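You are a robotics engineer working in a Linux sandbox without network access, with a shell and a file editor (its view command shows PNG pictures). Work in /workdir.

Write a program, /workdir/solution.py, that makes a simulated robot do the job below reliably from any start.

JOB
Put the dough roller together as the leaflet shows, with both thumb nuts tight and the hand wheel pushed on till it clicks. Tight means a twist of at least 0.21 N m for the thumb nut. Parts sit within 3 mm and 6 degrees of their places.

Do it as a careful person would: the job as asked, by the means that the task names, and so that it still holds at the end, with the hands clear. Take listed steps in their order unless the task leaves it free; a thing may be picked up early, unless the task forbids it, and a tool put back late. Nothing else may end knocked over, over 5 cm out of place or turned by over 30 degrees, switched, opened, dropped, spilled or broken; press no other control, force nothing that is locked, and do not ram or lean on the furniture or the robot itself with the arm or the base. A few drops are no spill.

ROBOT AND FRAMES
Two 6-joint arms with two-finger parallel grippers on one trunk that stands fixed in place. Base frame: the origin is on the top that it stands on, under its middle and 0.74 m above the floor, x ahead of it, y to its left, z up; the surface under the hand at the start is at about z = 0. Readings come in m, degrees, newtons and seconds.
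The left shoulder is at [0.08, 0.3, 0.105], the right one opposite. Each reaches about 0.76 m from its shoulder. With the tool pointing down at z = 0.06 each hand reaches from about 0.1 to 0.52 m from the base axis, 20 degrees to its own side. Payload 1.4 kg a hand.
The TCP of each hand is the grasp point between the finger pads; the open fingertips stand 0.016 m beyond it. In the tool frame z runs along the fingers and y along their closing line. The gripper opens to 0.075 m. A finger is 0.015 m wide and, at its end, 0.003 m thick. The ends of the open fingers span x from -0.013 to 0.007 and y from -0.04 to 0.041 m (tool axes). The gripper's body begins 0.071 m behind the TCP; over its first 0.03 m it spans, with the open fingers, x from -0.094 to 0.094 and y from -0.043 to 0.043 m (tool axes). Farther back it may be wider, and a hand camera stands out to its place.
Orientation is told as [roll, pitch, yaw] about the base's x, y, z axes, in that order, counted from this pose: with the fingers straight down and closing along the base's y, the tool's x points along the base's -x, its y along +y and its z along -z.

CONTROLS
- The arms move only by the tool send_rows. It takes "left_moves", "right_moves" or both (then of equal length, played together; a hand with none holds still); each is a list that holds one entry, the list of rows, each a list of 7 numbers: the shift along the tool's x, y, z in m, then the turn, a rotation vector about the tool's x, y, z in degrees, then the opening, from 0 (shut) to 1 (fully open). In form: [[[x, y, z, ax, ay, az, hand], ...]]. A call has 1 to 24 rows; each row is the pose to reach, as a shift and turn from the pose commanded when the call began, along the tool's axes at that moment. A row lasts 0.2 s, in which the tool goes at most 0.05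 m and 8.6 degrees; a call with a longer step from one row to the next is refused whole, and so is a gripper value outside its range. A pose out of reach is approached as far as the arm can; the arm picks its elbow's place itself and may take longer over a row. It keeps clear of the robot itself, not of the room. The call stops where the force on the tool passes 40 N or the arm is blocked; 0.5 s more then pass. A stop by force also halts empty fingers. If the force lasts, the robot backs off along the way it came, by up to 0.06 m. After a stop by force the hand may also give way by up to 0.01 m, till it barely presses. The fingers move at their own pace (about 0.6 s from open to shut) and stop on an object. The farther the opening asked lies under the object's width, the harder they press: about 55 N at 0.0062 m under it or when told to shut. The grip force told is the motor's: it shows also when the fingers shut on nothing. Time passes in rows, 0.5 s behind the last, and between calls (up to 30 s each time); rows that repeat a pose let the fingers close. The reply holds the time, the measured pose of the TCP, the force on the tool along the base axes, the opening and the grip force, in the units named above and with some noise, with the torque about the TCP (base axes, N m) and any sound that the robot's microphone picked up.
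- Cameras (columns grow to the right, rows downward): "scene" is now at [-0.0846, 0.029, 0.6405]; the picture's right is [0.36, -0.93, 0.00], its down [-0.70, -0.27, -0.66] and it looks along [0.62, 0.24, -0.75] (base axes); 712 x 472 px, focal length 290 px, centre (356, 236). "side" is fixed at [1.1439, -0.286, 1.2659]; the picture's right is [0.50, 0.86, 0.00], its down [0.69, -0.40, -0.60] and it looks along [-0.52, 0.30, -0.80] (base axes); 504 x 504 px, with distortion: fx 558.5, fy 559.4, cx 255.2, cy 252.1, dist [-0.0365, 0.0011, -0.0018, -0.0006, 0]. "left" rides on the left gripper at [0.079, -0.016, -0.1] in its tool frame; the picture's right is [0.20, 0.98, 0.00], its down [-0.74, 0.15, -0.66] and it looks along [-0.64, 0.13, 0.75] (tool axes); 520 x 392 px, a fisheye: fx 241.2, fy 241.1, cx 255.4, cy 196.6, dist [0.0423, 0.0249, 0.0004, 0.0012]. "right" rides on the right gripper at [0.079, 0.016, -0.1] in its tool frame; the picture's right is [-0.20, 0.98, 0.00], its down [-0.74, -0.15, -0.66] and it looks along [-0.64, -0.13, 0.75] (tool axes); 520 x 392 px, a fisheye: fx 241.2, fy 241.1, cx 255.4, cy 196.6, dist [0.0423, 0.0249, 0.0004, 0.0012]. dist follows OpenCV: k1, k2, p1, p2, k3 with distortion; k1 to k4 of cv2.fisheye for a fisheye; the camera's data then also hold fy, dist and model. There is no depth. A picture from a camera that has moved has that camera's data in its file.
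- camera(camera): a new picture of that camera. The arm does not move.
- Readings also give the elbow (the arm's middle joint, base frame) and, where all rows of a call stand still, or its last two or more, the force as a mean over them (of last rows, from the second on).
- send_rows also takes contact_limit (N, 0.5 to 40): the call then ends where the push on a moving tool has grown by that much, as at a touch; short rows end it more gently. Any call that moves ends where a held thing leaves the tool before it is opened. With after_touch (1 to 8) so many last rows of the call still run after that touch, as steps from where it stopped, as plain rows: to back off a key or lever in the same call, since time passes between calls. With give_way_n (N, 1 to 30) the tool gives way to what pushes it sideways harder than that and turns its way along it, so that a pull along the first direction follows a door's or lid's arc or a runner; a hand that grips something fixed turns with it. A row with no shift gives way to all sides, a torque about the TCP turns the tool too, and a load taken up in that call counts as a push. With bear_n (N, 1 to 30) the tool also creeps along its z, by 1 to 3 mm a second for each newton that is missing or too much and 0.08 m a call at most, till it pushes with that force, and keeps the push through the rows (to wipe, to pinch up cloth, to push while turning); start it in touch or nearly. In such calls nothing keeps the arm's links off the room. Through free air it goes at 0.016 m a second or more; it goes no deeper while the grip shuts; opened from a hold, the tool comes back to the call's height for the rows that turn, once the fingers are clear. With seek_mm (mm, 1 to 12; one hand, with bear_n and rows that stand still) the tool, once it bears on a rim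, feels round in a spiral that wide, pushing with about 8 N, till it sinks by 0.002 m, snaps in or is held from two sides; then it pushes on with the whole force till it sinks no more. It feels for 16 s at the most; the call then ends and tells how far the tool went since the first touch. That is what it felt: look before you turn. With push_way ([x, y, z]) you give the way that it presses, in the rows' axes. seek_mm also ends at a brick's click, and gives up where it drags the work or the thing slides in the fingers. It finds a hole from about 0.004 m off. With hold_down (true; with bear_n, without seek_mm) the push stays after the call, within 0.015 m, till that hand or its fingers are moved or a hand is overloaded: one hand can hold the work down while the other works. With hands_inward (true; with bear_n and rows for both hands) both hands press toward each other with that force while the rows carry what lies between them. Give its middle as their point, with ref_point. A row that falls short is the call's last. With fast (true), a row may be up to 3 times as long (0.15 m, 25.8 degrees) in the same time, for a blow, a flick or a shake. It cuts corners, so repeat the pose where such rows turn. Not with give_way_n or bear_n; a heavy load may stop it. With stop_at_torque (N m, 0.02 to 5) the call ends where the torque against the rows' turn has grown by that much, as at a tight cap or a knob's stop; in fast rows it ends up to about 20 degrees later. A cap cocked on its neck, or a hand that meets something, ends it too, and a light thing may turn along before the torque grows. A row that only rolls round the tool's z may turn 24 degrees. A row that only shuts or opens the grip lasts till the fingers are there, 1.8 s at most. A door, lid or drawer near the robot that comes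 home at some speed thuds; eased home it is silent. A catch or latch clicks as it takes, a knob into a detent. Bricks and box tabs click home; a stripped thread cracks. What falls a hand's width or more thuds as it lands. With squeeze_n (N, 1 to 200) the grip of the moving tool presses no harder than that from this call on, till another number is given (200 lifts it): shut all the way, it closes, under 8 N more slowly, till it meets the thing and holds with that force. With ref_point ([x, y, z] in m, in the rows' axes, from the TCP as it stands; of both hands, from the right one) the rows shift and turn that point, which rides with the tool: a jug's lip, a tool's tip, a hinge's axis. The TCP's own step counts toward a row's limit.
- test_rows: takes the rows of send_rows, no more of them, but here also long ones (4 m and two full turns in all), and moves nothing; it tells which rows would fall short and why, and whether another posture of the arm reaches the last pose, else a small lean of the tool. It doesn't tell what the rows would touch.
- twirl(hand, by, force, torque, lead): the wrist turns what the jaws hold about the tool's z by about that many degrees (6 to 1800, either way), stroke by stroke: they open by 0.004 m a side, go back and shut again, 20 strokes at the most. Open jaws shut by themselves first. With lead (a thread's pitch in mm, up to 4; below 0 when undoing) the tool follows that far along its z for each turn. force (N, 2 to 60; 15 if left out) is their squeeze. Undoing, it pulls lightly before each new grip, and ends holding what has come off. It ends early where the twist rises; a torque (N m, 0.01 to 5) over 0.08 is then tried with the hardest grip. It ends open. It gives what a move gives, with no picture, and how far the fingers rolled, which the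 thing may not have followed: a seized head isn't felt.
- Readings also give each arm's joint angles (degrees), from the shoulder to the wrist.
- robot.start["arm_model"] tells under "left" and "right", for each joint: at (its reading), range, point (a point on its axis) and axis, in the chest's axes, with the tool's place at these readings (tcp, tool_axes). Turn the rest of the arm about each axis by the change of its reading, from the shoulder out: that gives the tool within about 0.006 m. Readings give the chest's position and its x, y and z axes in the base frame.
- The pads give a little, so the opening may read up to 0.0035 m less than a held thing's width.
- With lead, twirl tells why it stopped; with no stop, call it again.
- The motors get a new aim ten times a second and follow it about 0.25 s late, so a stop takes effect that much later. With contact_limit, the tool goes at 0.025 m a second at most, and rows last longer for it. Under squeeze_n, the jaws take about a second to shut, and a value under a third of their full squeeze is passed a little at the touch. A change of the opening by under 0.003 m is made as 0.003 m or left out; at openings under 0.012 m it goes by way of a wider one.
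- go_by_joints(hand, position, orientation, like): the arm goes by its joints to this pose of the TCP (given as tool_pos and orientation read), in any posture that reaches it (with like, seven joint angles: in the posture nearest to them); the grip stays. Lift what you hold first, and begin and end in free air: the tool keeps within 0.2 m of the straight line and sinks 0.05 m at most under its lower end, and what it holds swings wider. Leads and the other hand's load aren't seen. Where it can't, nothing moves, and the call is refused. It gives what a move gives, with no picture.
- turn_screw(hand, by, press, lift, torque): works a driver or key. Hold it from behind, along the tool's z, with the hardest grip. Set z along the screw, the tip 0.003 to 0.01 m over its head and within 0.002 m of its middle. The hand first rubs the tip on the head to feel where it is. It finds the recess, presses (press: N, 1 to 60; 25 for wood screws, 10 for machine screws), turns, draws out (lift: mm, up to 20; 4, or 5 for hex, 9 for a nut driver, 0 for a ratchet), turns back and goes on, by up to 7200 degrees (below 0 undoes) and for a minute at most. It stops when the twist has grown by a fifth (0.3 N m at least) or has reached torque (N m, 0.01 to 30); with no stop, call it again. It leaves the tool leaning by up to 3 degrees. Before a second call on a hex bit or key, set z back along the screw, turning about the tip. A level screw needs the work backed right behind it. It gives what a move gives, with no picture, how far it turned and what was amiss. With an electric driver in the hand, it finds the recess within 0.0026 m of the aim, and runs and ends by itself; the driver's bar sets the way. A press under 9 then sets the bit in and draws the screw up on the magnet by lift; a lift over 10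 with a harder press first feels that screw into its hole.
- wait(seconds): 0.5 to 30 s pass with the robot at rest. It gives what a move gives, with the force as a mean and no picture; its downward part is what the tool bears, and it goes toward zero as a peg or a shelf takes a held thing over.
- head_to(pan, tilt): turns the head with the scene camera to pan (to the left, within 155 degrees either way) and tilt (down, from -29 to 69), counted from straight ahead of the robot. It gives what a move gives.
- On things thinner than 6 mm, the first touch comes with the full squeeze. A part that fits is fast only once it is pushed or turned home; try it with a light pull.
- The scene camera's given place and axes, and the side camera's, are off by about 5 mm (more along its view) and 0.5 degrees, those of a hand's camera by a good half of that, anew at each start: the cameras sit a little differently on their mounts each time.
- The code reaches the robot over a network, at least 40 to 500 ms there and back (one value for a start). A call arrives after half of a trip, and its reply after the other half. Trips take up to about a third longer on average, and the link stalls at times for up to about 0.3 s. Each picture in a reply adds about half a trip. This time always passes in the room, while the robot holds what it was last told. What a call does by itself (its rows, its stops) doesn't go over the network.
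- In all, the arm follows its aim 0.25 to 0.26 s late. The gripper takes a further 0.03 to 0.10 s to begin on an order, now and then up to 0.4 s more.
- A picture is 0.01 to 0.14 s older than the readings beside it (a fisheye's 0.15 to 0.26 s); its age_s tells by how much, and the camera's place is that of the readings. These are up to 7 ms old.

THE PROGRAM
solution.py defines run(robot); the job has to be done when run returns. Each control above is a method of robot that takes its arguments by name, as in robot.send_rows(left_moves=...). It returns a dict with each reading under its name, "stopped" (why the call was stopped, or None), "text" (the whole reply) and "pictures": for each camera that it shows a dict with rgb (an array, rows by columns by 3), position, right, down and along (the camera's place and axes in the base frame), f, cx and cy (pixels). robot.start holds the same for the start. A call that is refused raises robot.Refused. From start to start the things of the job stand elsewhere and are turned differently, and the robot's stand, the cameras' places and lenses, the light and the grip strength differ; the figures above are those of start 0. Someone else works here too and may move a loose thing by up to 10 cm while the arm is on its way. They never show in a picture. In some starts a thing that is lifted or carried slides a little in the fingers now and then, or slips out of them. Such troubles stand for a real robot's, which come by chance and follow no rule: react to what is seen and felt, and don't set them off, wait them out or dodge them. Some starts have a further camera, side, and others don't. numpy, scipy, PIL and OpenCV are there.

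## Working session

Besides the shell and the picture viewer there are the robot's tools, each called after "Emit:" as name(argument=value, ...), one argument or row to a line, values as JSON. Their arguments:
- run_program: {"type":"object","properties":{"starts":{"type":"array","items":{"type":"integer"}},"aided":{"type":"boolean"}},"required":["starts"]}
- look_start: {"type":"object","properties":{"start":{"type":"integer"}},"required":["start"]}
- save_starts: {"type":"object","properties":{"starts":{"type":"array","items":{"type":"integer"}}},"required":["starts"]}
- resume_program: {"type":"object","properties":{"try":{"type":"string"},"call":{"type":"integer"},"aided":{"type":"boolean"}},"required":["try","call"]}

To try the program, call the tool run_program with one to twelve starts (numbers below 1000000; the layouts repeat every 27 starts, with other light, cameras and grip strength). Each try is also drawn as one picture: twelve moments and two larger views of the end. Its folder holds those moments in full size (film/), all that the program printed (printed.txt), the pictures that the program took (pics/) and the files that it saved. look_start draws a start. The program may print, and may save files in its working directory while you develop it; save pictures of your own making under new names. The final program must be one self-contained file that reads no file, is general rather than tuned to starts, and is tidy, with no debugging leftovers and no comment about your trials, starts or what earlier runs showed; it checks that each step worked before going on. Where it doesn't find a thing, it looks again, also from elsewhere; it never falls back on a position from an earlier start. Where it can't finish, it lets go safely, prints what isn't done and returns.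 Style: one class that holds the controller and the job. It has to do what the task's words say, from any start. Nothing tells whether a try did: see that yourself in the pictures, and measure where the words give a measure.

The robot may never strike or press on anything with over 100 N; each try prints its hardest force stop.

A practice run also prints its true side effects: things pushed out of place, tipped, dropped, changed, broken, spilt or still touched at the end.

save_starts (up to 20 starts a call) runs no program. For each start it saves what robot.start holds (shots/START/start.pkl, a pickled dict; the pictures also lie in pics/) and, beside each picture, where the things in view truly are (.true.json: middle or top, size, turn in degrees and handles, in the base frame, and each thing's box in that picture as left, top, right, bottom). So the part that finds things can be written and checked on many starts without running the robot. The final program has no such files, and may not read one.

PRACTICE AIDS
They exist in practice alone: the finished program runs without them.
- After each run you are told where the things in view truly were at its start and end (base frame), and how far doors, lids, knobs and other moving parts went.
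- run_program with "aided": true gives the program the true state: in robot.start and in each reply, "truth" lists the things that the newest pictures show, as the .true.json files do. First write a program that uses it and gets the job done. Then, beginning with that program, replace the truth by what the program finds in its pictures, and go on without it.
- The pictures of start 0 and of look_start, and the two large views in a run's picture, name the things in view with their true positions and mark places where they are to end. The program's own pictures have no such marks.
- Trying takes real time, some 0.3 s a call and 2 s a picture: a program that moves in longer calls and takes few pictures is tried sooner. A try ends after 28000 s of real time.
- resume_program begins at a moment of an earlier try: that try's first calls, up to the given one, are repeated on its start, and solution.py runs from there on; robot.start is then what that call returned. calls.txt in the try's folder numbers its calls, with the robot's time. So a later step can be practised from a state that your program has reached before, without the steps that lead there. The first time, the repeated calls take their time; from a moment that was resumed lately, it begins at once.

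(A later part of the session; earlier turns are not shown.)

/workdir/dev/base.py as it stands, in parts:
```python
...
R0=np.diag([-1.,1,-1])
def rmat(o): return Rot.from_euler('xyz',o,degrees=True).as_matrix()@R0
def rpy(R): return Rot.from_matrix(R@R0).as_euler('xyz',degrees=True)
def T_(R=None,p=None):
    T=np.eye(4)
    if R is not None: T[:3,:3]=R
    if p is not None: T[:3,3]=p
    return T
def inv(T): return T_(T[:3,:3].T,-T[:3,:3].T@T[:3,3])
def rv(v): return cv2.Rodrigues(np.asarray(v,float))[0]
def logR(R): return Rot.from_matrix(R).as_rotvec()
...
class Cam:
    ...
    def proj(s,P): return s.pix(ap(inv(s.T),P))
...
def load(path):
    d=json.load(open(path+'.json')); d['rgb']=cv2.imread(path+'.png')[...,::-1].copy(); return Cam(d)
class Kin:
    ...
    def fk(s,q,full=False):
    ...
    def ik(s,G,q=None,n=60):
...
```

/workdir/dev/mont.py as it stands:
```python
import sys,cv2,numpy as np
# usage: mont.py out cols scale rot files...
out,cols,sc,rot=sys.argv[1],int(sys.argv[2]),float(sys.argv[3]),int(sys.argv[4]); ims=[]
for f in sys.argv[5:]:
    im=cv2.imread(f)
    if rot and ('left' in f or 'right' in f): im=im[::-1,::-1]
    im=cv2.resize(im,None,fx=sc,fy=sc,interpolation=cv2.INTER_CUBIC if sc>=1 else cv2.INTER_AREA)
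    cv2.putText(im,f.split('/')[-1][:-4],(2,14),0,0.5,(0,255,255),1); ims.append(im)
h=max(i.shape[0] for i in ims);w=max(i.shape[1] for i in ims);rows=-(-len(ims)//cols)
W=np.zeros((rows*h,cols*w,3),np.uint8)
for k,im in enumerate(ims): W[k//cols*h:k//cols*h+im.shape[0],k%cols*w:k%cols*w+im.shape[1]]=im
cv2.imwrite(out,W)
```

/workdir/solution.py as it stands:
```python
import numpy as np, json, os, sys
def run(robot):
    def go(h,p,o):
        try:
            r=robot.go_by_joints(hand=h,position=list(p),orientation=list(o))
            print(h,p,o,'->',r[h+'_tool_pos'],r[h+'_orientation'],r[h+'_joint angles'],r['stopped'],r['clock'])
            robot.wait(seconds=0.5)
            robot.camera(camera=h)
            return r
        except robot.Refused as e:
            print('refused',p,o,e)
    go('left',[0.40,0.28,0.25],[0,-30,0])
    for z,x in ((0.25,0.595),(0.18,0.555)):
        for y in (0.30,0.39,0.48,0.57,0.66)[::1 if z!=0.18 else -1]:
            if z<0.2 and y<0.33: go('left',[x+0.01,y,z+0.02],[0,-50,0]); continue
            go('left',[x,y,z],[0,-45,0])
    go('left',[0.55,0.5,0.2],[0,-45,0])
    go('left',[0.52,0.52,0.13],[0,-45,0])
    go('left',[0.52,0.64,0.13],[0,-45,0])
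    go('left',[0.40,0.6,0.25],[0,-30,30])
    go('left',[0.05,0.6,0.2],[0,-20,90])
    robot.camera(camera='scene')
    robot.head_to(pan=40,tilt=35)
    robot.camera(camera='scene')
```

View /workdir/tmp/a.png

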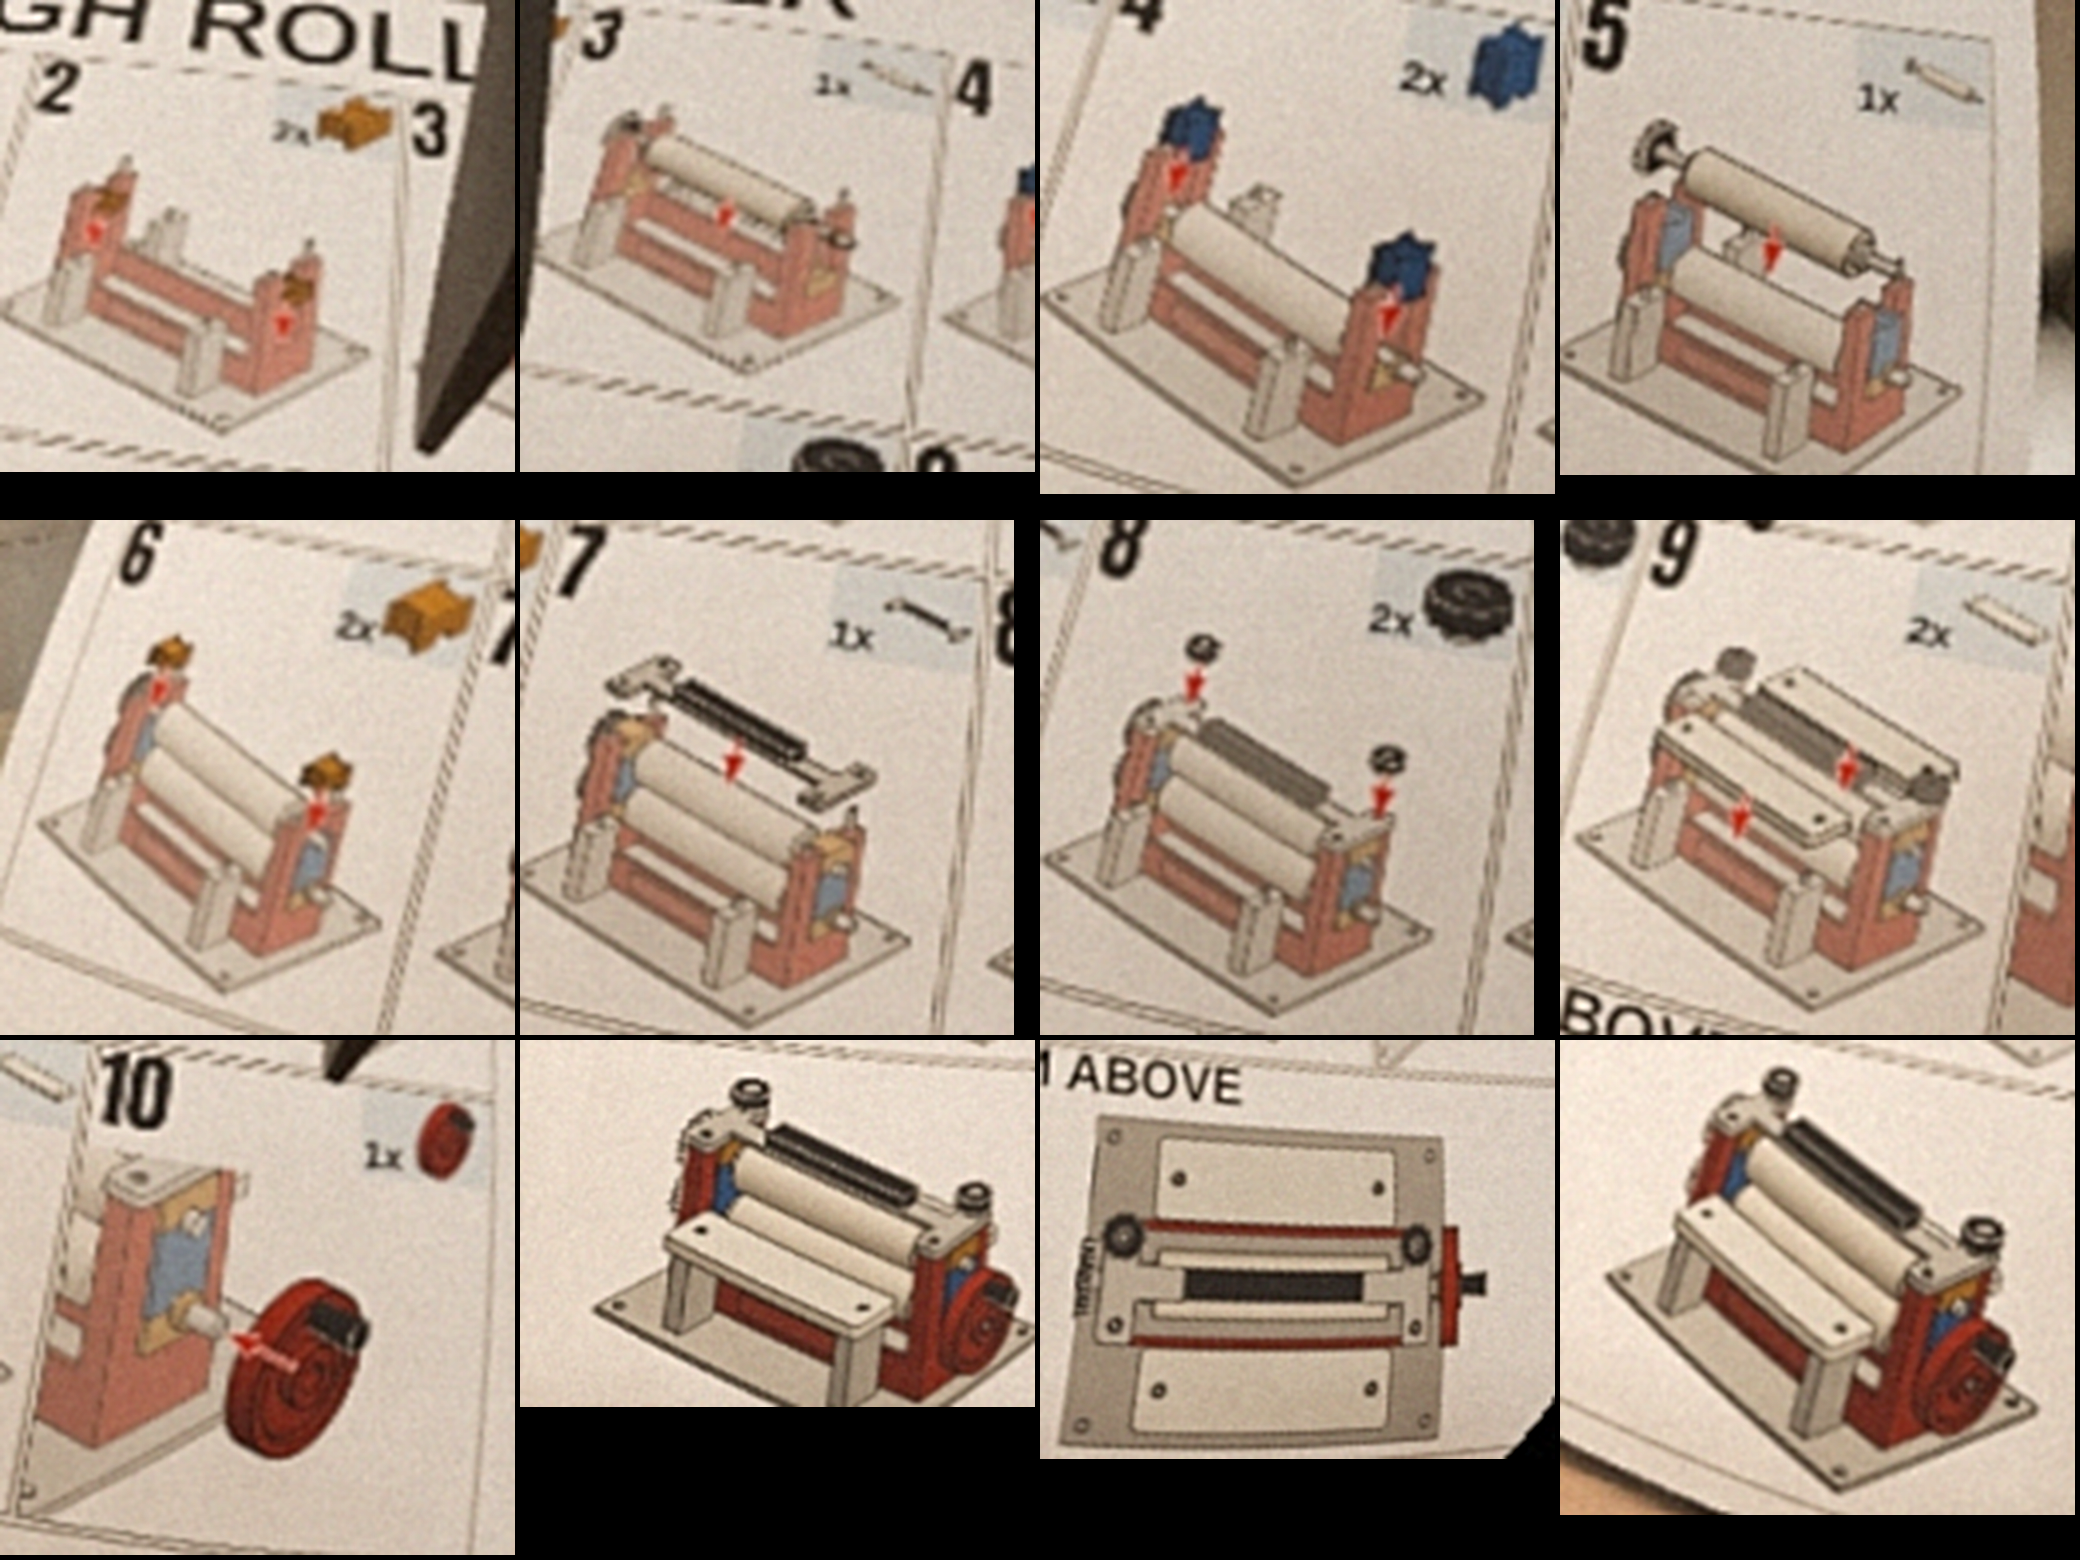

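```bash
cd /workdir
cat > dev/e1.py <<'EOF'
def run(robot):
    s=robot.start; log=[]
    h='left'
    K=Kin(s['arm_model'][h],np.array(s['chest position']))
    for P,O in (([0.30,0.45,0.15],[0,0,20]),([0.25,0.1,0.12],[0,0,-30])):
        if P[1]<0.2: robot.go_by_joints(hand=h,position=[0.28,0.25,0.2],orientation=[0,-10,0])
        else: robot.go_by_joints(hand=h,position=[0.36,0.3,0.2],orientation=[0,-10,0])
        r=robot.go_by_joints(hand=h,position=P,orientation=O)
        C=T_(rmat(O),P); q0,_=K.ik(C)
        log.append((q0,r))
        r=robot.wait(seconds=1); log.append((q0,r))
        r=robot.wait(seconds=3); log.append((q0,r))
        seq=list(np.arange(0.4,3.3,0.4))+list(np.arange(2.8,-3.3,-0.4))+list(np.arange(-2.8,3.3,0.4))+[0,0,2,-2,1.5,-1.5,0]
        for a in seq:
            q=q0+np.radians(a)*np.array([.6,.5,.6,-1.3,1.5,1.5])
            G=K.fk(q); D=inv(C)@G; C=G
            row=list(D[:3,3])+list(np.degrees(logR(D[:3,:3])))+[1]
            n=2
            rows=[[v*(k+1)/n for v in row[:6]]+[1] for k in range(n)]
            r=robot.send_rows(left_moves=[rows])
            if 'reach' in r['text']: print(r['text'])
            log.append((q,r))
    pickle.dump([(q,{k:v for k,v in r.items() if k!='pictures'}) for q,r in log],open('log.pkl','wb'))
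EOF
cat dev/base.py dev/e1.py > solution.py
```

```text
(no output)
```

Emit:
run_program(
  starts=[0,1,2],
)

```text
start 0: the program ran to its end; ended at 123 s after 102 calls; force stops 0; side effects: none; picture: runs/006_start0/film.png
truly, at the start (base frame, m): 
truly, at the end (base frame, m):

start 1: the program ran to its end; ended at 133 s after 102 calls; force stops 0; side effects: none; picture: runs/006_start1/film.png
truly, at the start (base frame, m): 
truly, at the end (base frame, m):

start 2: the program ran to its end; ended at 124 s after 102 calls; force stops 0; side effects: none; picture: runs/006_start2/film.png
truly, at the start (base frame, m): 
truly, at the end (base frame, m):
```

```bash
cd /workdir; ls runs/006_start0; python3 -c "import matplotlib; print(matplotlib.__version__)"; python3 -c "import numba" ; which gcc g++ cc; pip list 2>/dev/null | head -40; cat > tmp/t3.py <<'EOF'
import sys; sys.path.insert(0,'dev')
from base import *
np.set_printoptions(precision=1,suppress=True,linewidth=200)
for st in (0,1):
  log=pickle.load(open(f'runs/006_start{st}/log.pkl','rb'))
  for i,(q,r) in enumerate(log[:49] if st==0 else log[49:]):
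    m=np.array(r['left_joint angles'])[[0,1,3,4,5,6]]
    if i%2==0 or i<12 or i>40: print(i,np.degrees(q),m-np.degrees(q),np.array(r['left_ft_force']))
EOF
python3 tmp/t3.py
```

```text
calls.txt
film
film.png
log.pkl
pics
printed.txt
solution.py
0 [-30.4  12.1  85.5  82.4  90.  -10.4] [-0.  -0.7 -0.9  0.9 -0.4  1.3] [ 1.1 -0.2  2. ]
1 [-30.4  12.1  85.5  82.4  90.  -10.4] [-0.  -0.7 -0.9  0.9 -0.4  0.5] [-0.2  0.   3.2]
2 [-30.4  12.1  85.5  82.4  90.  -10.4] [-0.  -0.7 -0.9  0.9 -0.4  0.5] [0.6 0.7 2.1]
3 [-30.2  12.3  85.8  81.9  90.6  -9.8] [-0.2 -0.9 -0.7  0.9 -0.9 -0.1] [1.  1.9 3.6]
4 [-29.9  12.5  86.   81.3  91.2  -9.2] [-0.5 -0.8 -0.9  1.3 -1.1 -0.7] [-0.6  0.7  2. ]
5 [-29.7  12.7  86.3  80.8  91.8  -8.6] [-0.5 -1.  -0.7  1.1 -1.2 -0.8] [0.3 1.4 2.2]
6 [-29.4  12.9  86.5  80.3  92.4  -8. ] [-0.6 -0.9 -0.9  1.3 -1.2 -0.8] [-0.6 -0.3  3.6]
7 [-29.2  13.1  86.7  79.8  93.   -7.4] [-0.4 -1.1 -0.6  1.  -1.4 -0.8] [-1.2  1.5  2.9]
8 [-29.   13.3  87.   79.3  93.6  -6.8] [-0.3 -0.9 -1.   1.3 -1.2 -0.8] [-0.1  0.9  2.1]
9 [-28.7  13.5  87.2  78.7  94.2  -6.2] [-0.6 -0.9 -1.1  1.2 -1.3 -0.9] [-0.1  1.5  3. ]
10 [-28.5  13.7  87.5  78.2  94.8  -5.6] [-0.5 -0.9 -1.   1.2 -1.2 -0.8] [-0.3  1.1  3.1]
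11 [-28.7  13.5  87.2  78.7  94.2  -6.2] [-0.3 -0.7 -0.7  0.7 -0.5 -0.2] [-1.6  0.8  1.2]
12 [-29.   13.3  87.   79.3  93.6  -6.8] [-0.  -0.6 -0.4  0.  -0.   0.4] [0.  0.5 1.2]
14 [-29.4  12.9  86.5  80.3  92.4  -8. ] [ 0.2 -0.2  0.1 -1.   1.   0.7] [-0.5 -1.2 -0.5]
16 [-29.9  12.5  86.   81.3  91.2  -9.2] [ 0.5  0.1  0.7 -1.4  1.2  0.7] [-0.4 -2.1 -2.4]
18 [-30.4  12.1  85.5  82.4  90.  -10.4] [ 0.8  0.5  1.2 -1.4  1.3  0.8] [-0.3 -0.9 -3.3]
20 [-30.9  11.7  85.1  83.4  88.8 -11.6] [ 0.6  0.8  1.2 -1.   1.3  1. ] [-1.6 -1.3 -4.5]
22 [-31.4  11.3  84.6  84.5  87.6 -12.8] [ 0.5  1.2  1.3 -1.3  1.3  0.7] [-1.  -2.3 -4. ]
24 [-31.8  10.9  84.1  85.5  86.4 -14. ] [ 0.4  1.4  1.1 -1.   1.3  0.7] [ 1.9 -0.6 -4.2]
26 [-32.3  10.5  83.6  86.5  85.2 -15.2] [ 0.4  1.3  1.1 -0.9  1.3  0.7] [-0.1 -0.7 -4.1]
28 [-31.8  10.9  84.1  85.5  86.4 -14. ] [ 0.1  1.   0.5  0.   0.1 -0.5] [-0.3  2.  -1.8]
30 [-31.4  11.3  84.6  84.5  87.6 -12.8] [-0.2  0.7  0.   1.  -0.9 -0.5] [2.1 2.1 1.4]
32 [-30.9  11.7  85.1  83.4  88.8 -11.6] [-0.6  0.3 -0.5  1.2 -1.3 -0.8] [3.1 2.4 1.8]
34 [-30.4  12.1  85.5  82.4  90.  -10.4] [-0.7  0.  -0.8  1.1 -1.5 -0.9] [1.5 2.8 3.4]
36 [-29.9  12.5  86.   81.3  91.2  -9.2] [-0.7 -0.4 -0.9  1.3 -1.4 -0.8] [1.8 2.1 3.7]
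38 [-29.4  12.9  86.5  80.3  92.4  -8. ] [-0.5 -0.7 -0.8  1.3 -1.1 -0.7] [0.5 1.4 3.8]
40 [-29.   13.3  87.   79.3  93.6  -6.8] [-0.5 -1.1 -0.3  0.8 -1.3 -0.7] [1.5 2.5 3.1]
41 [-28.7  13.5  87.2  78.7  94.2  -6.2] [-0.5 -1.3 -0.5  1.1 -1.3 -0.7] [0.  0.9 3.1]
42 [-28.5  13.7  87.5  78.2  94.8  -5.6] [-0.5 -1.1 -0.7  1.2 -1.3 -0.8] [1.2 1.5 3.3]
43 [-30.4  12.1  85.5  82.4  90.  -10.4] [ 0.4  0.3  1.8 -1.6  1.3  0.8] [ 0.6 -0.5 -3.5]
44 [-30.4  12.1  85.5  82.4  90.  -10.4] [ 0.4  0.3  1.8 -1.3  1.2  0.5] [ 0.1 -1.9 -3. ]
45 [-29.2  13.1  86.7  79.8  93.   -7.4] [-0.4 -0.5  0.4  1.1 -1.1 -1. ] [-1.7  0.2  1. ]
46 [-31.6  11.1  84.3  85.   87.  -13.4] [ 0.6  1.2  1.1 -1.7  1.7  1.3] [ 0.3 -0.9 -4.5]
47 [-29.5  12.8  86.4  80.4  92.3  -8.2] [-0.4 -0.3 -0.4  1.  -1.4 -0.9] [1.9 2.8 3.1]
48 [-31.3  11.3  84.6  84.3  87.8 -12.7] [ 0.6  1.   1.6 -1.3  1.4  1.3] [-0.3 -1.2 -3.7]
0 [-30.4  12.1  85.4  82.4  90.  -10.4] [-0.1  0.4  0.2  0.6 -0.9 -0.9] [0.6 0.2 0. ]
1 [44.2 10.1 94.7 75.2 90.  14.2] [-0.  -0.9 -0.3  1.1  0.4 -0.8] [ 0.4 -0.6  2.4]
2 [44.2 10.1 94.7 75.2 90.  14.2] [-0.  -0.9 -0.3  1.   0.4 -0.8] [0.3 0.1 0.9]
3 [44.2 10.1 94.7 75.2 90.  14.2] [-0.  -0.9 -0.3  1.   0.4 -0.8] [-0.9 -0.5  1.7]
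4 [44.5 10.3 95.  74.7 90.6 14.8] [-0.1 -1.1 -0.6  1.3 -0.2 -1. ] [-0.2  0.8  3.8]
5 [44.7 10.5 95.2 74.2 91.2 15.4] [-0.2 -1.1 -0.8  1.2 -0.7 -0.8] [-0.4  1.3  2.2]
6 [44.9 10.7 95.5 73.6 91.8 16. ] [-0.4 -1.  -1.1  1.4 -1.1 -0.9] [-0.5  0.9  3.6]
7 [45.2 10.9 95.7 73.1 92.4 16.6] [-0.4 -0.8 -1.   1.3 -0.8 -0.5] [1.6 0.4 3.6]
8 [45.4 11.1 95.9 72.6 93.  17.2] [-0.4 -1.  -0.9  1.1 -0.8 -0.6] [1.  0.3 3.4]
9 [45.7 11.3 96.2 72.1 93.6 17.8] [-0.5 -0.7 -0.9  1.2 -0.9 -0.8] [0.6 1.3 2. ]
10 [45.9 11.5 96.4 71.6 94.2 18.4] [-0.6 -0.9 -1.   1.2 -0.9 -0.9] [0.7 0.7 4.6]
11 [46.1 11.7 96.7 71.  94.8 19. ] [-0.5 -1.1 -0.9  1.2 -1.  -0.9] [1.6 0.2 3.2]
12 [45.9 11.5 96.4 71.6 94.2 18.4] [-0.3 -0.9 -0.6  0.5 -0.3 -0.2] [0.4 1.5 1.3]
14 [45.4 11.1 95.9 72.6 93.  17.2] [ 0.1 -0.5 -0.1 -0.4  0.7  0.8] [ 0.3 -0.1  1.4]
16 [44.9 10.7 95.5 73.6 91.8 16. ] [ 0.3 -0.1  0.3 -0.8  0.9  0.8] [-3.   3.  -2.3]
18 [44.5 10.3 95.  74.7 90.6 14.8] [ 0.4  0.2  0.8 -1.3  0.8  0.9] [-2.3 -0.4 -3.8]
20 [44.   9.9 94.5 75.7 89.4 13.6] [ 0.6  0.6  1.3 -1.2  1.   0.9] [-2.   0.  -3.5]
22 [43.5  9.5 94.  76.8 88.2 12.4] [ 0.7  1.   1.3 -1.2  1.1  0.9] [-1.2 -0.8 -4.5]
24 [43.   9.1 93.5 77.8 87.  11.2] [ 0.5  1.4  1.6 -1.4  1.   0.8] [-1.  -0.7 -3.5]
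26 [42.5  8.7 93.1 78.8 85.8 10. ] [ 0.5  1.6  1.1 -1.2  1.1  0.8] [-0.7 -2.1 -4.4]
28 [42.5  8.7 93.1 78.8 85.8 10. ] [ 0.3  1.   0.9 -0.8  0.3  0.1] [-1.3 -0.1 -4.6]
30 [43.   9.1 93.5 77.8 87.  11.2] [-0.   0.6  0.5  0.  -0.7 -0.6] [ 1.2 -0.4 -0.3]
32 [43.5  9.5 94.  76.8 88.2 12.4] [-0.3  0.2  0.1  0.9 -0.8 -0.6] [ 1.9 -0.2  0.3]
34 [44.   9.9 94.5 75.7 89.4 13.6] [-0.4 -0.2 -0.4  1.3 -0.8 -0.6] [0.6 0.5 0.8]
36 [44.5 10.3 95.  74.7 90.6 14.8] [-0.5 -0.6 -0.9  1.4 -1.2 -0.7] [ 1.4 -0.2  2.9]
38 [44.9 10.7 95.5 73.6 91.8 16. ] [-0.4 -1.  -0.9  1.1 -0.9 -0.8] [0.6 0.1 3.7]
40 [45.4 11.1 95.9 72.6 93.  17.2] [-0.6 -1.  -1.1  1.2 -1.  -0.8] [0.6 0.5 3.6]
41 [45.7 11.3 96.2 72.1 93.6 17.8] [-0.8 -0.7 -1.4  1.4 -1.1 -1. ] [1.2 1.  3.3]
42 [45.9 11.5 96.4 71.6 94.2 18.4] [-0.5 -0.9 -1.   1.2 -0.9 -0.7] [0.8 0.1 4.2]
43 [46.1 11.7 96.7 71.  94.8 19. ] [-0.6 -1.1 -0.7  1.1 -1.1 -0.9] [2.2 0.  3.1]
44 [44.2 10.1 94.7 75.2 90.  14.2] [ 0.4  0.4  1.4 -1.6  1.2  1.1] [-1.3 -0.2 -3.1]
45 [44.2 10.1 94.7 75.2 90.  14.2] [ 0.4  0.4  1.4 -1.3  0.8  0.6] [-2.7  0.5 -2.7]
46 [45.4 11.1 95.9 72.6 93.  17.2] [-0.5 -0.5  0.2  0.9 -1.1 -1. ] [-1.4  1.8  0.5]
47 [43.   9.1 93.5 77.8 87.  11.2] [ 0.8  1.4  0.7 -0.8  1.1  1.3] [-1.6 -0.8 -4. ]
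48 [45.1 10.8 95.6 73.2 92.2 16.5] [-0.3 -0.3 -1.   1.5 -1.  -1.1] [ 2.2 -0.6  4.3]
49 [43.3  9.3 93.8 77.1 87.7 12. ] [ 0.3  1.2  0.7 -0.9  1.   0.8] [-0.6 -0.6 -3.2]
50 [44.2 10.1 94.7 75.2 90.  14.2] [-0.4  0.4 -0.1  0.6 -1.1 -1.1] [1.  0.  0.4]Traceback (most recent call last):
  File "<string>", line 1, in <module>
    import matplotlib; print(matplotlib.__version__)
    ^^^^^^^^^^^^^^^^^
ModuleNotFoundError: No module named 'matplotlib'
Traceback (most recent call last):
  File "<string>", line 1, in <module>
    import numba
ModuleNotFoundError: No module named 'numba'
which: no gcc in (/usr/local/sbin:/usr/local/bin:/usr/sbin:/usr/bin:/sbin:/bin)
which: no g++ in (/usr/local/sbin:/usr/local/bin:/usr/sbin:/usr/bin:/sbin:/bin)
which: no cc in (/usr/local/sbin:/usr/local/bin:/usr/sbin:/usr/bin:/sbin:/bin)
```

```bash
cd /workdir
cat > dev/top.py <<'EOF'
from base import *
def topview(c,z=0.0,res=0.001,x=(0.0,0.75),y=(-0.4,0.85),grid=True):
    X,Y=np.meshgrid(np.arange(x[1],x[0],-res),np.arange(y[1],y[0],-res),indexing='ij')
    uv=c.proj(np.stack([X,Y,0*X+z],-1)).astype(np.float32)
    im=cv2.remap(c.rgb,uv[...,0],uv[...,1],cv2.INTER_CUBIC)
    if grid:
      for gx in np.arange(np.ceil(x[0]*10)/10,x[1],0.1):
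        for gy in np.arange(np.ceil(y[0]*10)/10,y[1],0.1):
            p=(int((y[1]-gy)/res),int((x[1]-gx)/res)); cv2.circle(im,p,1,(0,255,0),-1)
            if abs(gx-0.1)<.01: cv2.putText(im,'%.1f'%gy,p,0,0.4,(0,255,0))
            if abs(gy-0.7)<.01: cv2.putText(im,'%.1f'%gx,p,0,0.4,(0,255,0))
    return im
EOF
ls runs/005_start0/pics/*scene.png; python3 -c "
import sys,glob; sys.path.insert(0,'dev')
from top import *
f=sorted(glob.glob('runs/005_start0/pics/*scene.png'))
a=topview(load(f[1][:-4]),res=0.0008); cv2.imwrite('tmp/a.png',a[...,::-1])"
```

```text
runs/005_start0/pics/000_scene.png
runs/005_start0/pics/047_scene.png
runs/005_start0/pics/049_scene.png
```

View /workdir/tmp/a.png

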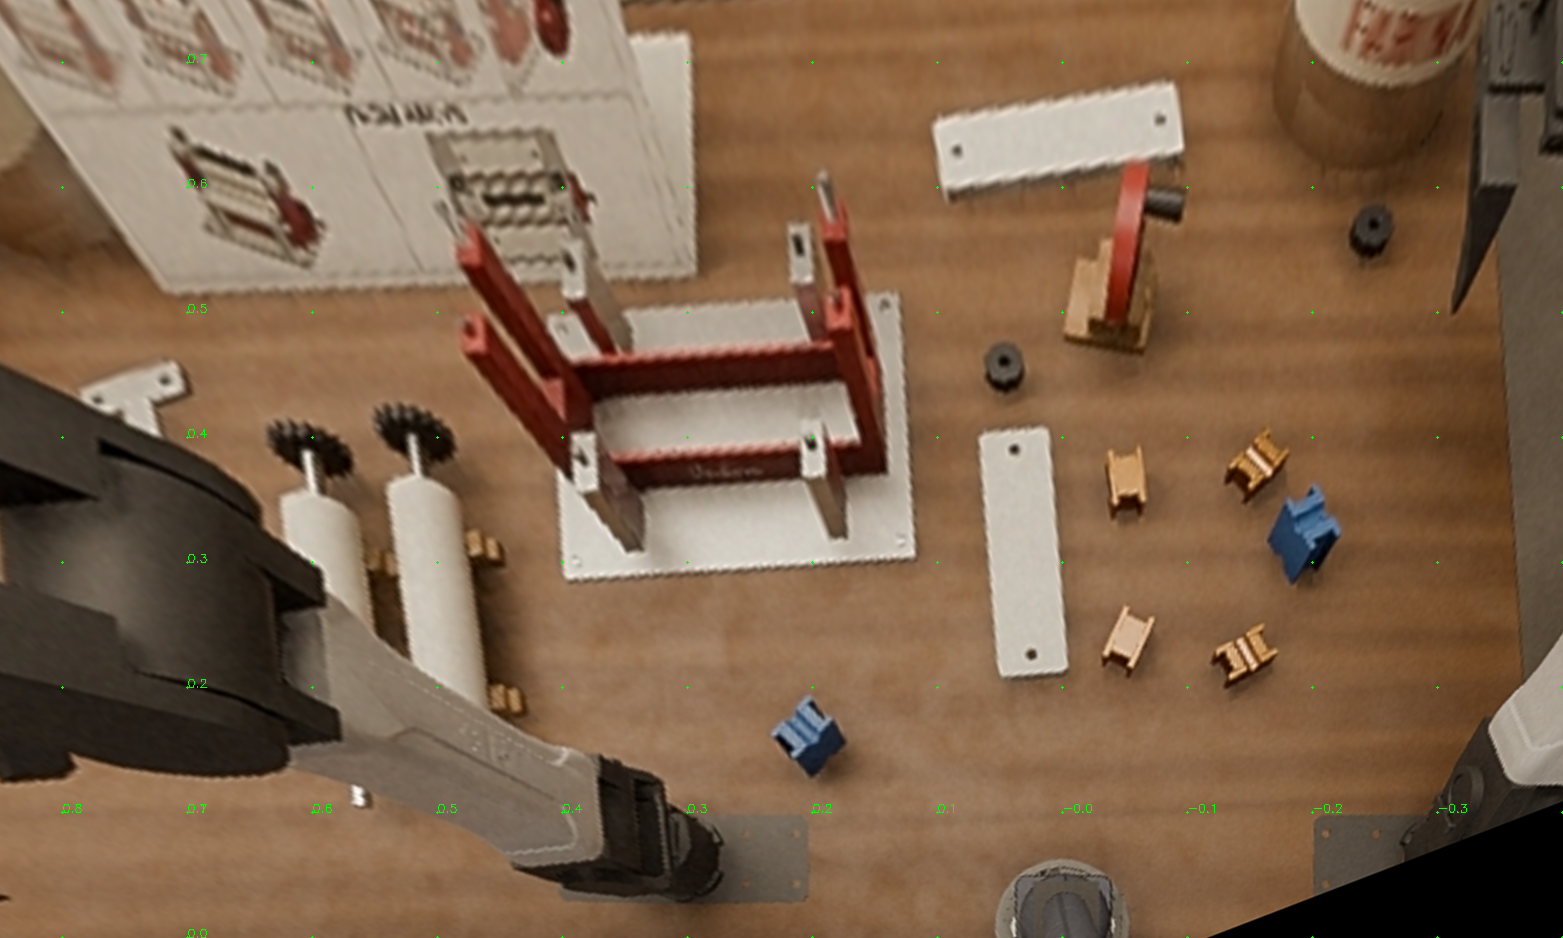

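```bash
cd /workdir; cat > dev/arm0.py <<'EOF'
def tool(yaw,tilt=0,roll=0):
    "yaw: heading of tilt direction; tilt: outward lean; roll: about tool z"
    return rv([0,0,np.radians(yaw)])@rv([0,-np.radians(tilt),0])@R0@rv([0,0,np.radians(roll)])
class Arm:
    def __init__(s,robot,h):
        s.r=robot;s.h=h;st=robot.start
        s.K=Kin(st['arm_model'][h],np.array(st['chest position'])); s.last=st; s.g=1
        s.C=s.meas(); s.q=s.qm(); s.synced=False
    def meas(s): return T_(rmat(s.last[s.h+'_orientation']),s.last[s.h+'_tool_pos'])
    def qm(s): return np.radians(np.array(s.last[s.h+'_joint angles'])[[0,1,3,4,5,6]])
    def sync(s):
        s.last=s.r.go_by_joints(hand=s.h,position=[float(v) for v in s.C[:3,3]],orientation=[float(v) for v in rpy(s.C[:3,:3])])
    def play(s,Ts,**kw):
        for i in range(0,len(Ts),24):
            rows=[]
            for G in Ts[i:i+24]:
                D=inv(s.C)@G; rows.append([float(v) for v in D[:3,3]]+[float(v) for v in np.degrees(logR(D[:3,:3]))]+[s.g])
            s.last=s.r.send_rows(**{s.h+'_moves':[rows]},**kw); s.C=G
            if s.last['stopped'] or 'reach' in s.last['text']: print('!!',s.last['stopped'],[l for l in s.last['text'].split('\n') if 'reach' in l])
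        s.q=s.K.ik(s.C,s.q)[0]
    def line(s,G,step=0.03,**kw):
        D=logR(G[:3,:3]@s.C[:3,:3].T);d=G[:3,3]-s.C[:3,3]
        n=int(max(np.linalg.norm(d)/step,np.degrees(np.linalg.norm(D))/7))+1
        s.play([T_(rv(D*k/n)@s.C[:3,:3],s.C[:3,3]+d*k/n) for k in range(1,n+1)],**kw)
    def joints(s,q):
        n=int(np.degrees(np.abs(q-s.q)).max()/4)+1
        while True:
            Ts=[s.K.fk(s.q+(q-s.q)*k/n) for k in range(n+1)]
            if all(np.linalg.norm(a[:3,3]-b[:3,3])<.04 and np.linalg.norm(logR(a[:3,:3].T@b[:3,:3]))<.135 for a,b in zip(Ts,Ts[1:])): break
            n+=2
        s.play(Ts[1:]); s.q=q
    def goto(s,p,R):
        q,e=s.K.ik(T_(R,p),s.q)
        if e>1e-3: print('unreach',p,e); return False
        s.joints(q); return True
    def rise(s,z=0.24):
        p=s.C[:3,3].copy(); p[2]=z
        yaw=rpy(s.C[:3,:3])[2]
        for t in range(0,60,5):
            if s.K.ik(T_(tool(yaw,t),p),s.q)[1]<1e-4: break
        s.line(T_(tool(yaw,t+3),p))
    def snap(s):
        s.last=s.r.wait(seconds=0.5)
        return s.r.camera(camera=s.h)['pictures'][s.h]
EOF
cat > dev/e2.py <<'EOF'
def run(robot):
    L=Arm(robot,'left');R=Arm(robot,'right')
    L.rise();L.sync();R.rise();R.sync()
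    L.joints(np.radians([-135,10,75,70,90,0]))
    R.joints(np.radians([-60,-10,85,70,90,0]))
    robot.head_to(pan=20,tilt=55); robot.camera(camera='scene')
    robot.head_to(pan=-5,tilt=50); robot.camera(camera='scene')
    robot.head_to(pan=45,tilt=50); robot.camera(camera='scene')
EOF
cat dev/base.py dev/arm0.py dev/e2.py > solution.py
```

```text
(no output)
```

Emit:
run_program(
  starts=[0,1,2,3,4,5,6,7,8,9,10,11],
)

```text
start 0: the program ran to its end; ended at 23 s after 13 calls; force stops 0; side effects: none; picture: runs/007_start0/film.png
truly, at the start (base frame, m): 
truly, at the end (base frame, m):

start 1: the program ran to its end; ended at 25 s after 13 calls; force stops 0; side effects: none; picture: runs/007_start1/film.png
truly, at the start (base frame, m): 
truly, at the end (base frame, m):

start 2: the program ran to its end; ended at 24 s after 13 calls; force stops 0; side effects: none; picture: runs/007_start2/film.png
truly, at the start (base frame, m): 
truly, at the end (base frame, m):

start 3: the program ran to its end; ended at 21 s after 13 calls; force stops 0; side effects: none; picture: runs/007_start3/film.png
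truly, at the start (base frame, m): 
truly, at the end (base frame, m):

start 4: the program ran to its end; ended at 22 s after 13 calls; force stops 0; side effects: none; picture: runs/007_start4/film.png
truly, at the start (base frame, m): 
truly, at the end (base frame, m):

start 5: the program ran to its end; ended at 22 s after 13 calls; force stops 0; side effects: none; picture: runs/007_start5/film.png
truly, at the start (base frame, m): 
truly, at the end (base frame, m):

start 6: the program ran to its end; ended at 26 s after 13 calls; force stops 2, the hardest at 61 N; side effects: none; picture: runs/007_start6/film.png
truly, at the start (base frame, m): 
truly, at the end (base frame, m): 
!! stopped in row 4 (left hand): the force on the tool passed its limit at 61 N (the readings are from after the stop); the commanded pose is now the measured one []

start 7: the program ran to its end; ended at 21 s after 13 calls; force stops 0; side effects: none; picture: runs/007_start7/film.png
truly, at the start (base frame, m): 
truly, at the end (base frame, m):

start 8: the program ran to its end; ended at 23 s after 13 calls; force stops 0; side effects: none; picture: runs/007_start8/film.png
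truly, at the start (base frame, m): 
truly, at the end (base frame, m):

start 9: the program ran to its end; ended at 25 s after 13 calls; force stops 0; side effects: none; picture: runs/007_start9/film.png
truly, at the start (base frame, m): 
truly, at the end (base frame, m):

start 10: the program ran to its end; ended at 27 s after 13 calls; force stops 0; side effects: none; picture: runs/007_start10/film.png
truly, at the start (base frame, m): 
truly, at the end (base frame, m):

start 11: the program ran to its end; ended at 22 s after 13 calls; force stops 0; side effects: none; picture: runs/007_start11/film.png
truly, at the start (base frame, m): 
truly, at the end (base frame, m):
```

Emit:
run_program(
  starts=[12,13,14,15,16,17,18,19,20,21,22,23],
)

```text
start 12: the program ran to its end; ended at 23 s after 13 calls; force stops 0; side effects: none; picture: runs/008_start12/film.png
truly, at the start (base frame, m): 
truly, at the end (base frame, m):

start 13: the program ran to its end; ended at 23 s after 13 calls; force stops 0; side effects: none; picture: runs/008_start13/film.png
truly, at the start (base frame, m): 
truly, at the end (base frame, m):

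start 14: the program ran to its end; ended at 22 s after 13 calls; force stops 0; side effects: none; picture: runs/008_start14/film.png
truly, at the start (base frame, m): 
truly, at the end (base frame, m):

start 15: the program ran to its end; ended at 24 s after 13 calls; force stops 0; side effects: none; picture: runs/008_start15/film.png
truly, at the start (base frame, m): 
truly, at the end (base frame, m):

start 16: the program ran to its end; ended at 22 s after 13 calls; force stops 0; side effects: none; picture: runs/008_start16/film.png
truly, at the start (base frame, m): 
truly, at the end (base frame, m):

start 17: the program ran to its end; ended at 21 s after 13 calls; force stops 0; side effects: none; picture: runs/008_start17/film.png
truly, at the start (base frame, m): 
truly, at the end (base frame, m):

start 18: the program ran to its end; ended at 24 s after 13 calls; force stops 0; side effects: none; picture: runs/008_start18/film.png
truly, at the start (base frame, m): 
truly, at the end (base frame, m):

start 19: the program ran to its end; ended at 22 s after 13 calls; force stops 0; side effects: none; picture: runs/008_start19/film.png
truly, at the start (base frame, m): 
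truly, at the end (base frame, m):

start 20: the program ran to its end; ended at 21 s after 13 calls; force stops 0; side effects: none; picture: runs/008_start20/film.png
truly, at the start (base frame, m): 
truly, at the end (base frame, m):

start 21: the program ran to its end; ended at 25 s after 13 calls; force stops 0; side effects: none; picture: runs/008_start21/film.png
truly, at the start (base frame, m): 
truly, at the end (base frame, m):

start 22: the program ran to its end; ended at 22 s after 13 calls; force stops 0; side effects: none; picture: runs/008_start22/film.png
truly, at the start (base frame, m): 
truly, at the end (base frame, m):

start 23: the program ran to its end; ended at 21 s after 13 calls; force stops 0; side effects: none; picture: runs/008_start23/film.png
truly, at the start (base frame, m): 
truly, at the end (base frame, m):
```

Emit:
run_program(
  starts=[24,25,26],
)

```text
start 24: the program ran to its end; ended at 21 s after 13 calls; force stops 0; side effects: none; picture: runs/009_start24/film.png
truly, at the start (base frame, m): 
truly, at the end (base frame, m):

start 25: the program ran to its end; ended at 23 s after 13 calls; force stops 0; side effects: none; picture: runs/009_start25/film.png
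truly, at the start (base frame, m): 
truly, at the end (base frame, m):

start 26: the program ran to its end; ended at 24 s after 13 calls; force stops 0; side effects: none; picture: runs/009_start26/film.png
truly, at the start (base frame, m): 
truly, at the end (base frame, m):
```

```bash
cd /workdir; cat runs/007_start6/calls.txt; ls runs/007_start6/film runs/007_start6/pics; python3 dev/mont.py tmp/a.png 3 0.9 1 runs/007_start6/film/0[0-4]*.png runs/007_start6/pics/000_left.png
```

```text
1 1.8 s send_rows
2 3.2 s go_by_joints
3 5.0 s send_rows
4 6.0 s go_by_joints
5 11.7 s send_rows
6 14.8 s send_rows
7 18.9 s send_rows
8 20.5 s head_to
9 20.8 s camera
10 22.7 s head_to
11 23.1 s camera
12 25.3 s head_to
13 25.7 s camera
runs/007_start6/film:
00_0s.png
01_6s.png
02_6s.png
03_12s.png
04_19s.png
05_19s.png
06_21s.png
07_21s.png
08_23s.png
09_26s.png
10_26s.png
11_26s.png

runs/007_start6/pics:
000_left.json
000_left.png
000_right.json
000_right.png
000_scene.json
000_scene.png
012_scene.json
012_scene.png
014_scene.json
014_scene.png
016_scene.json
016_scene.png
```

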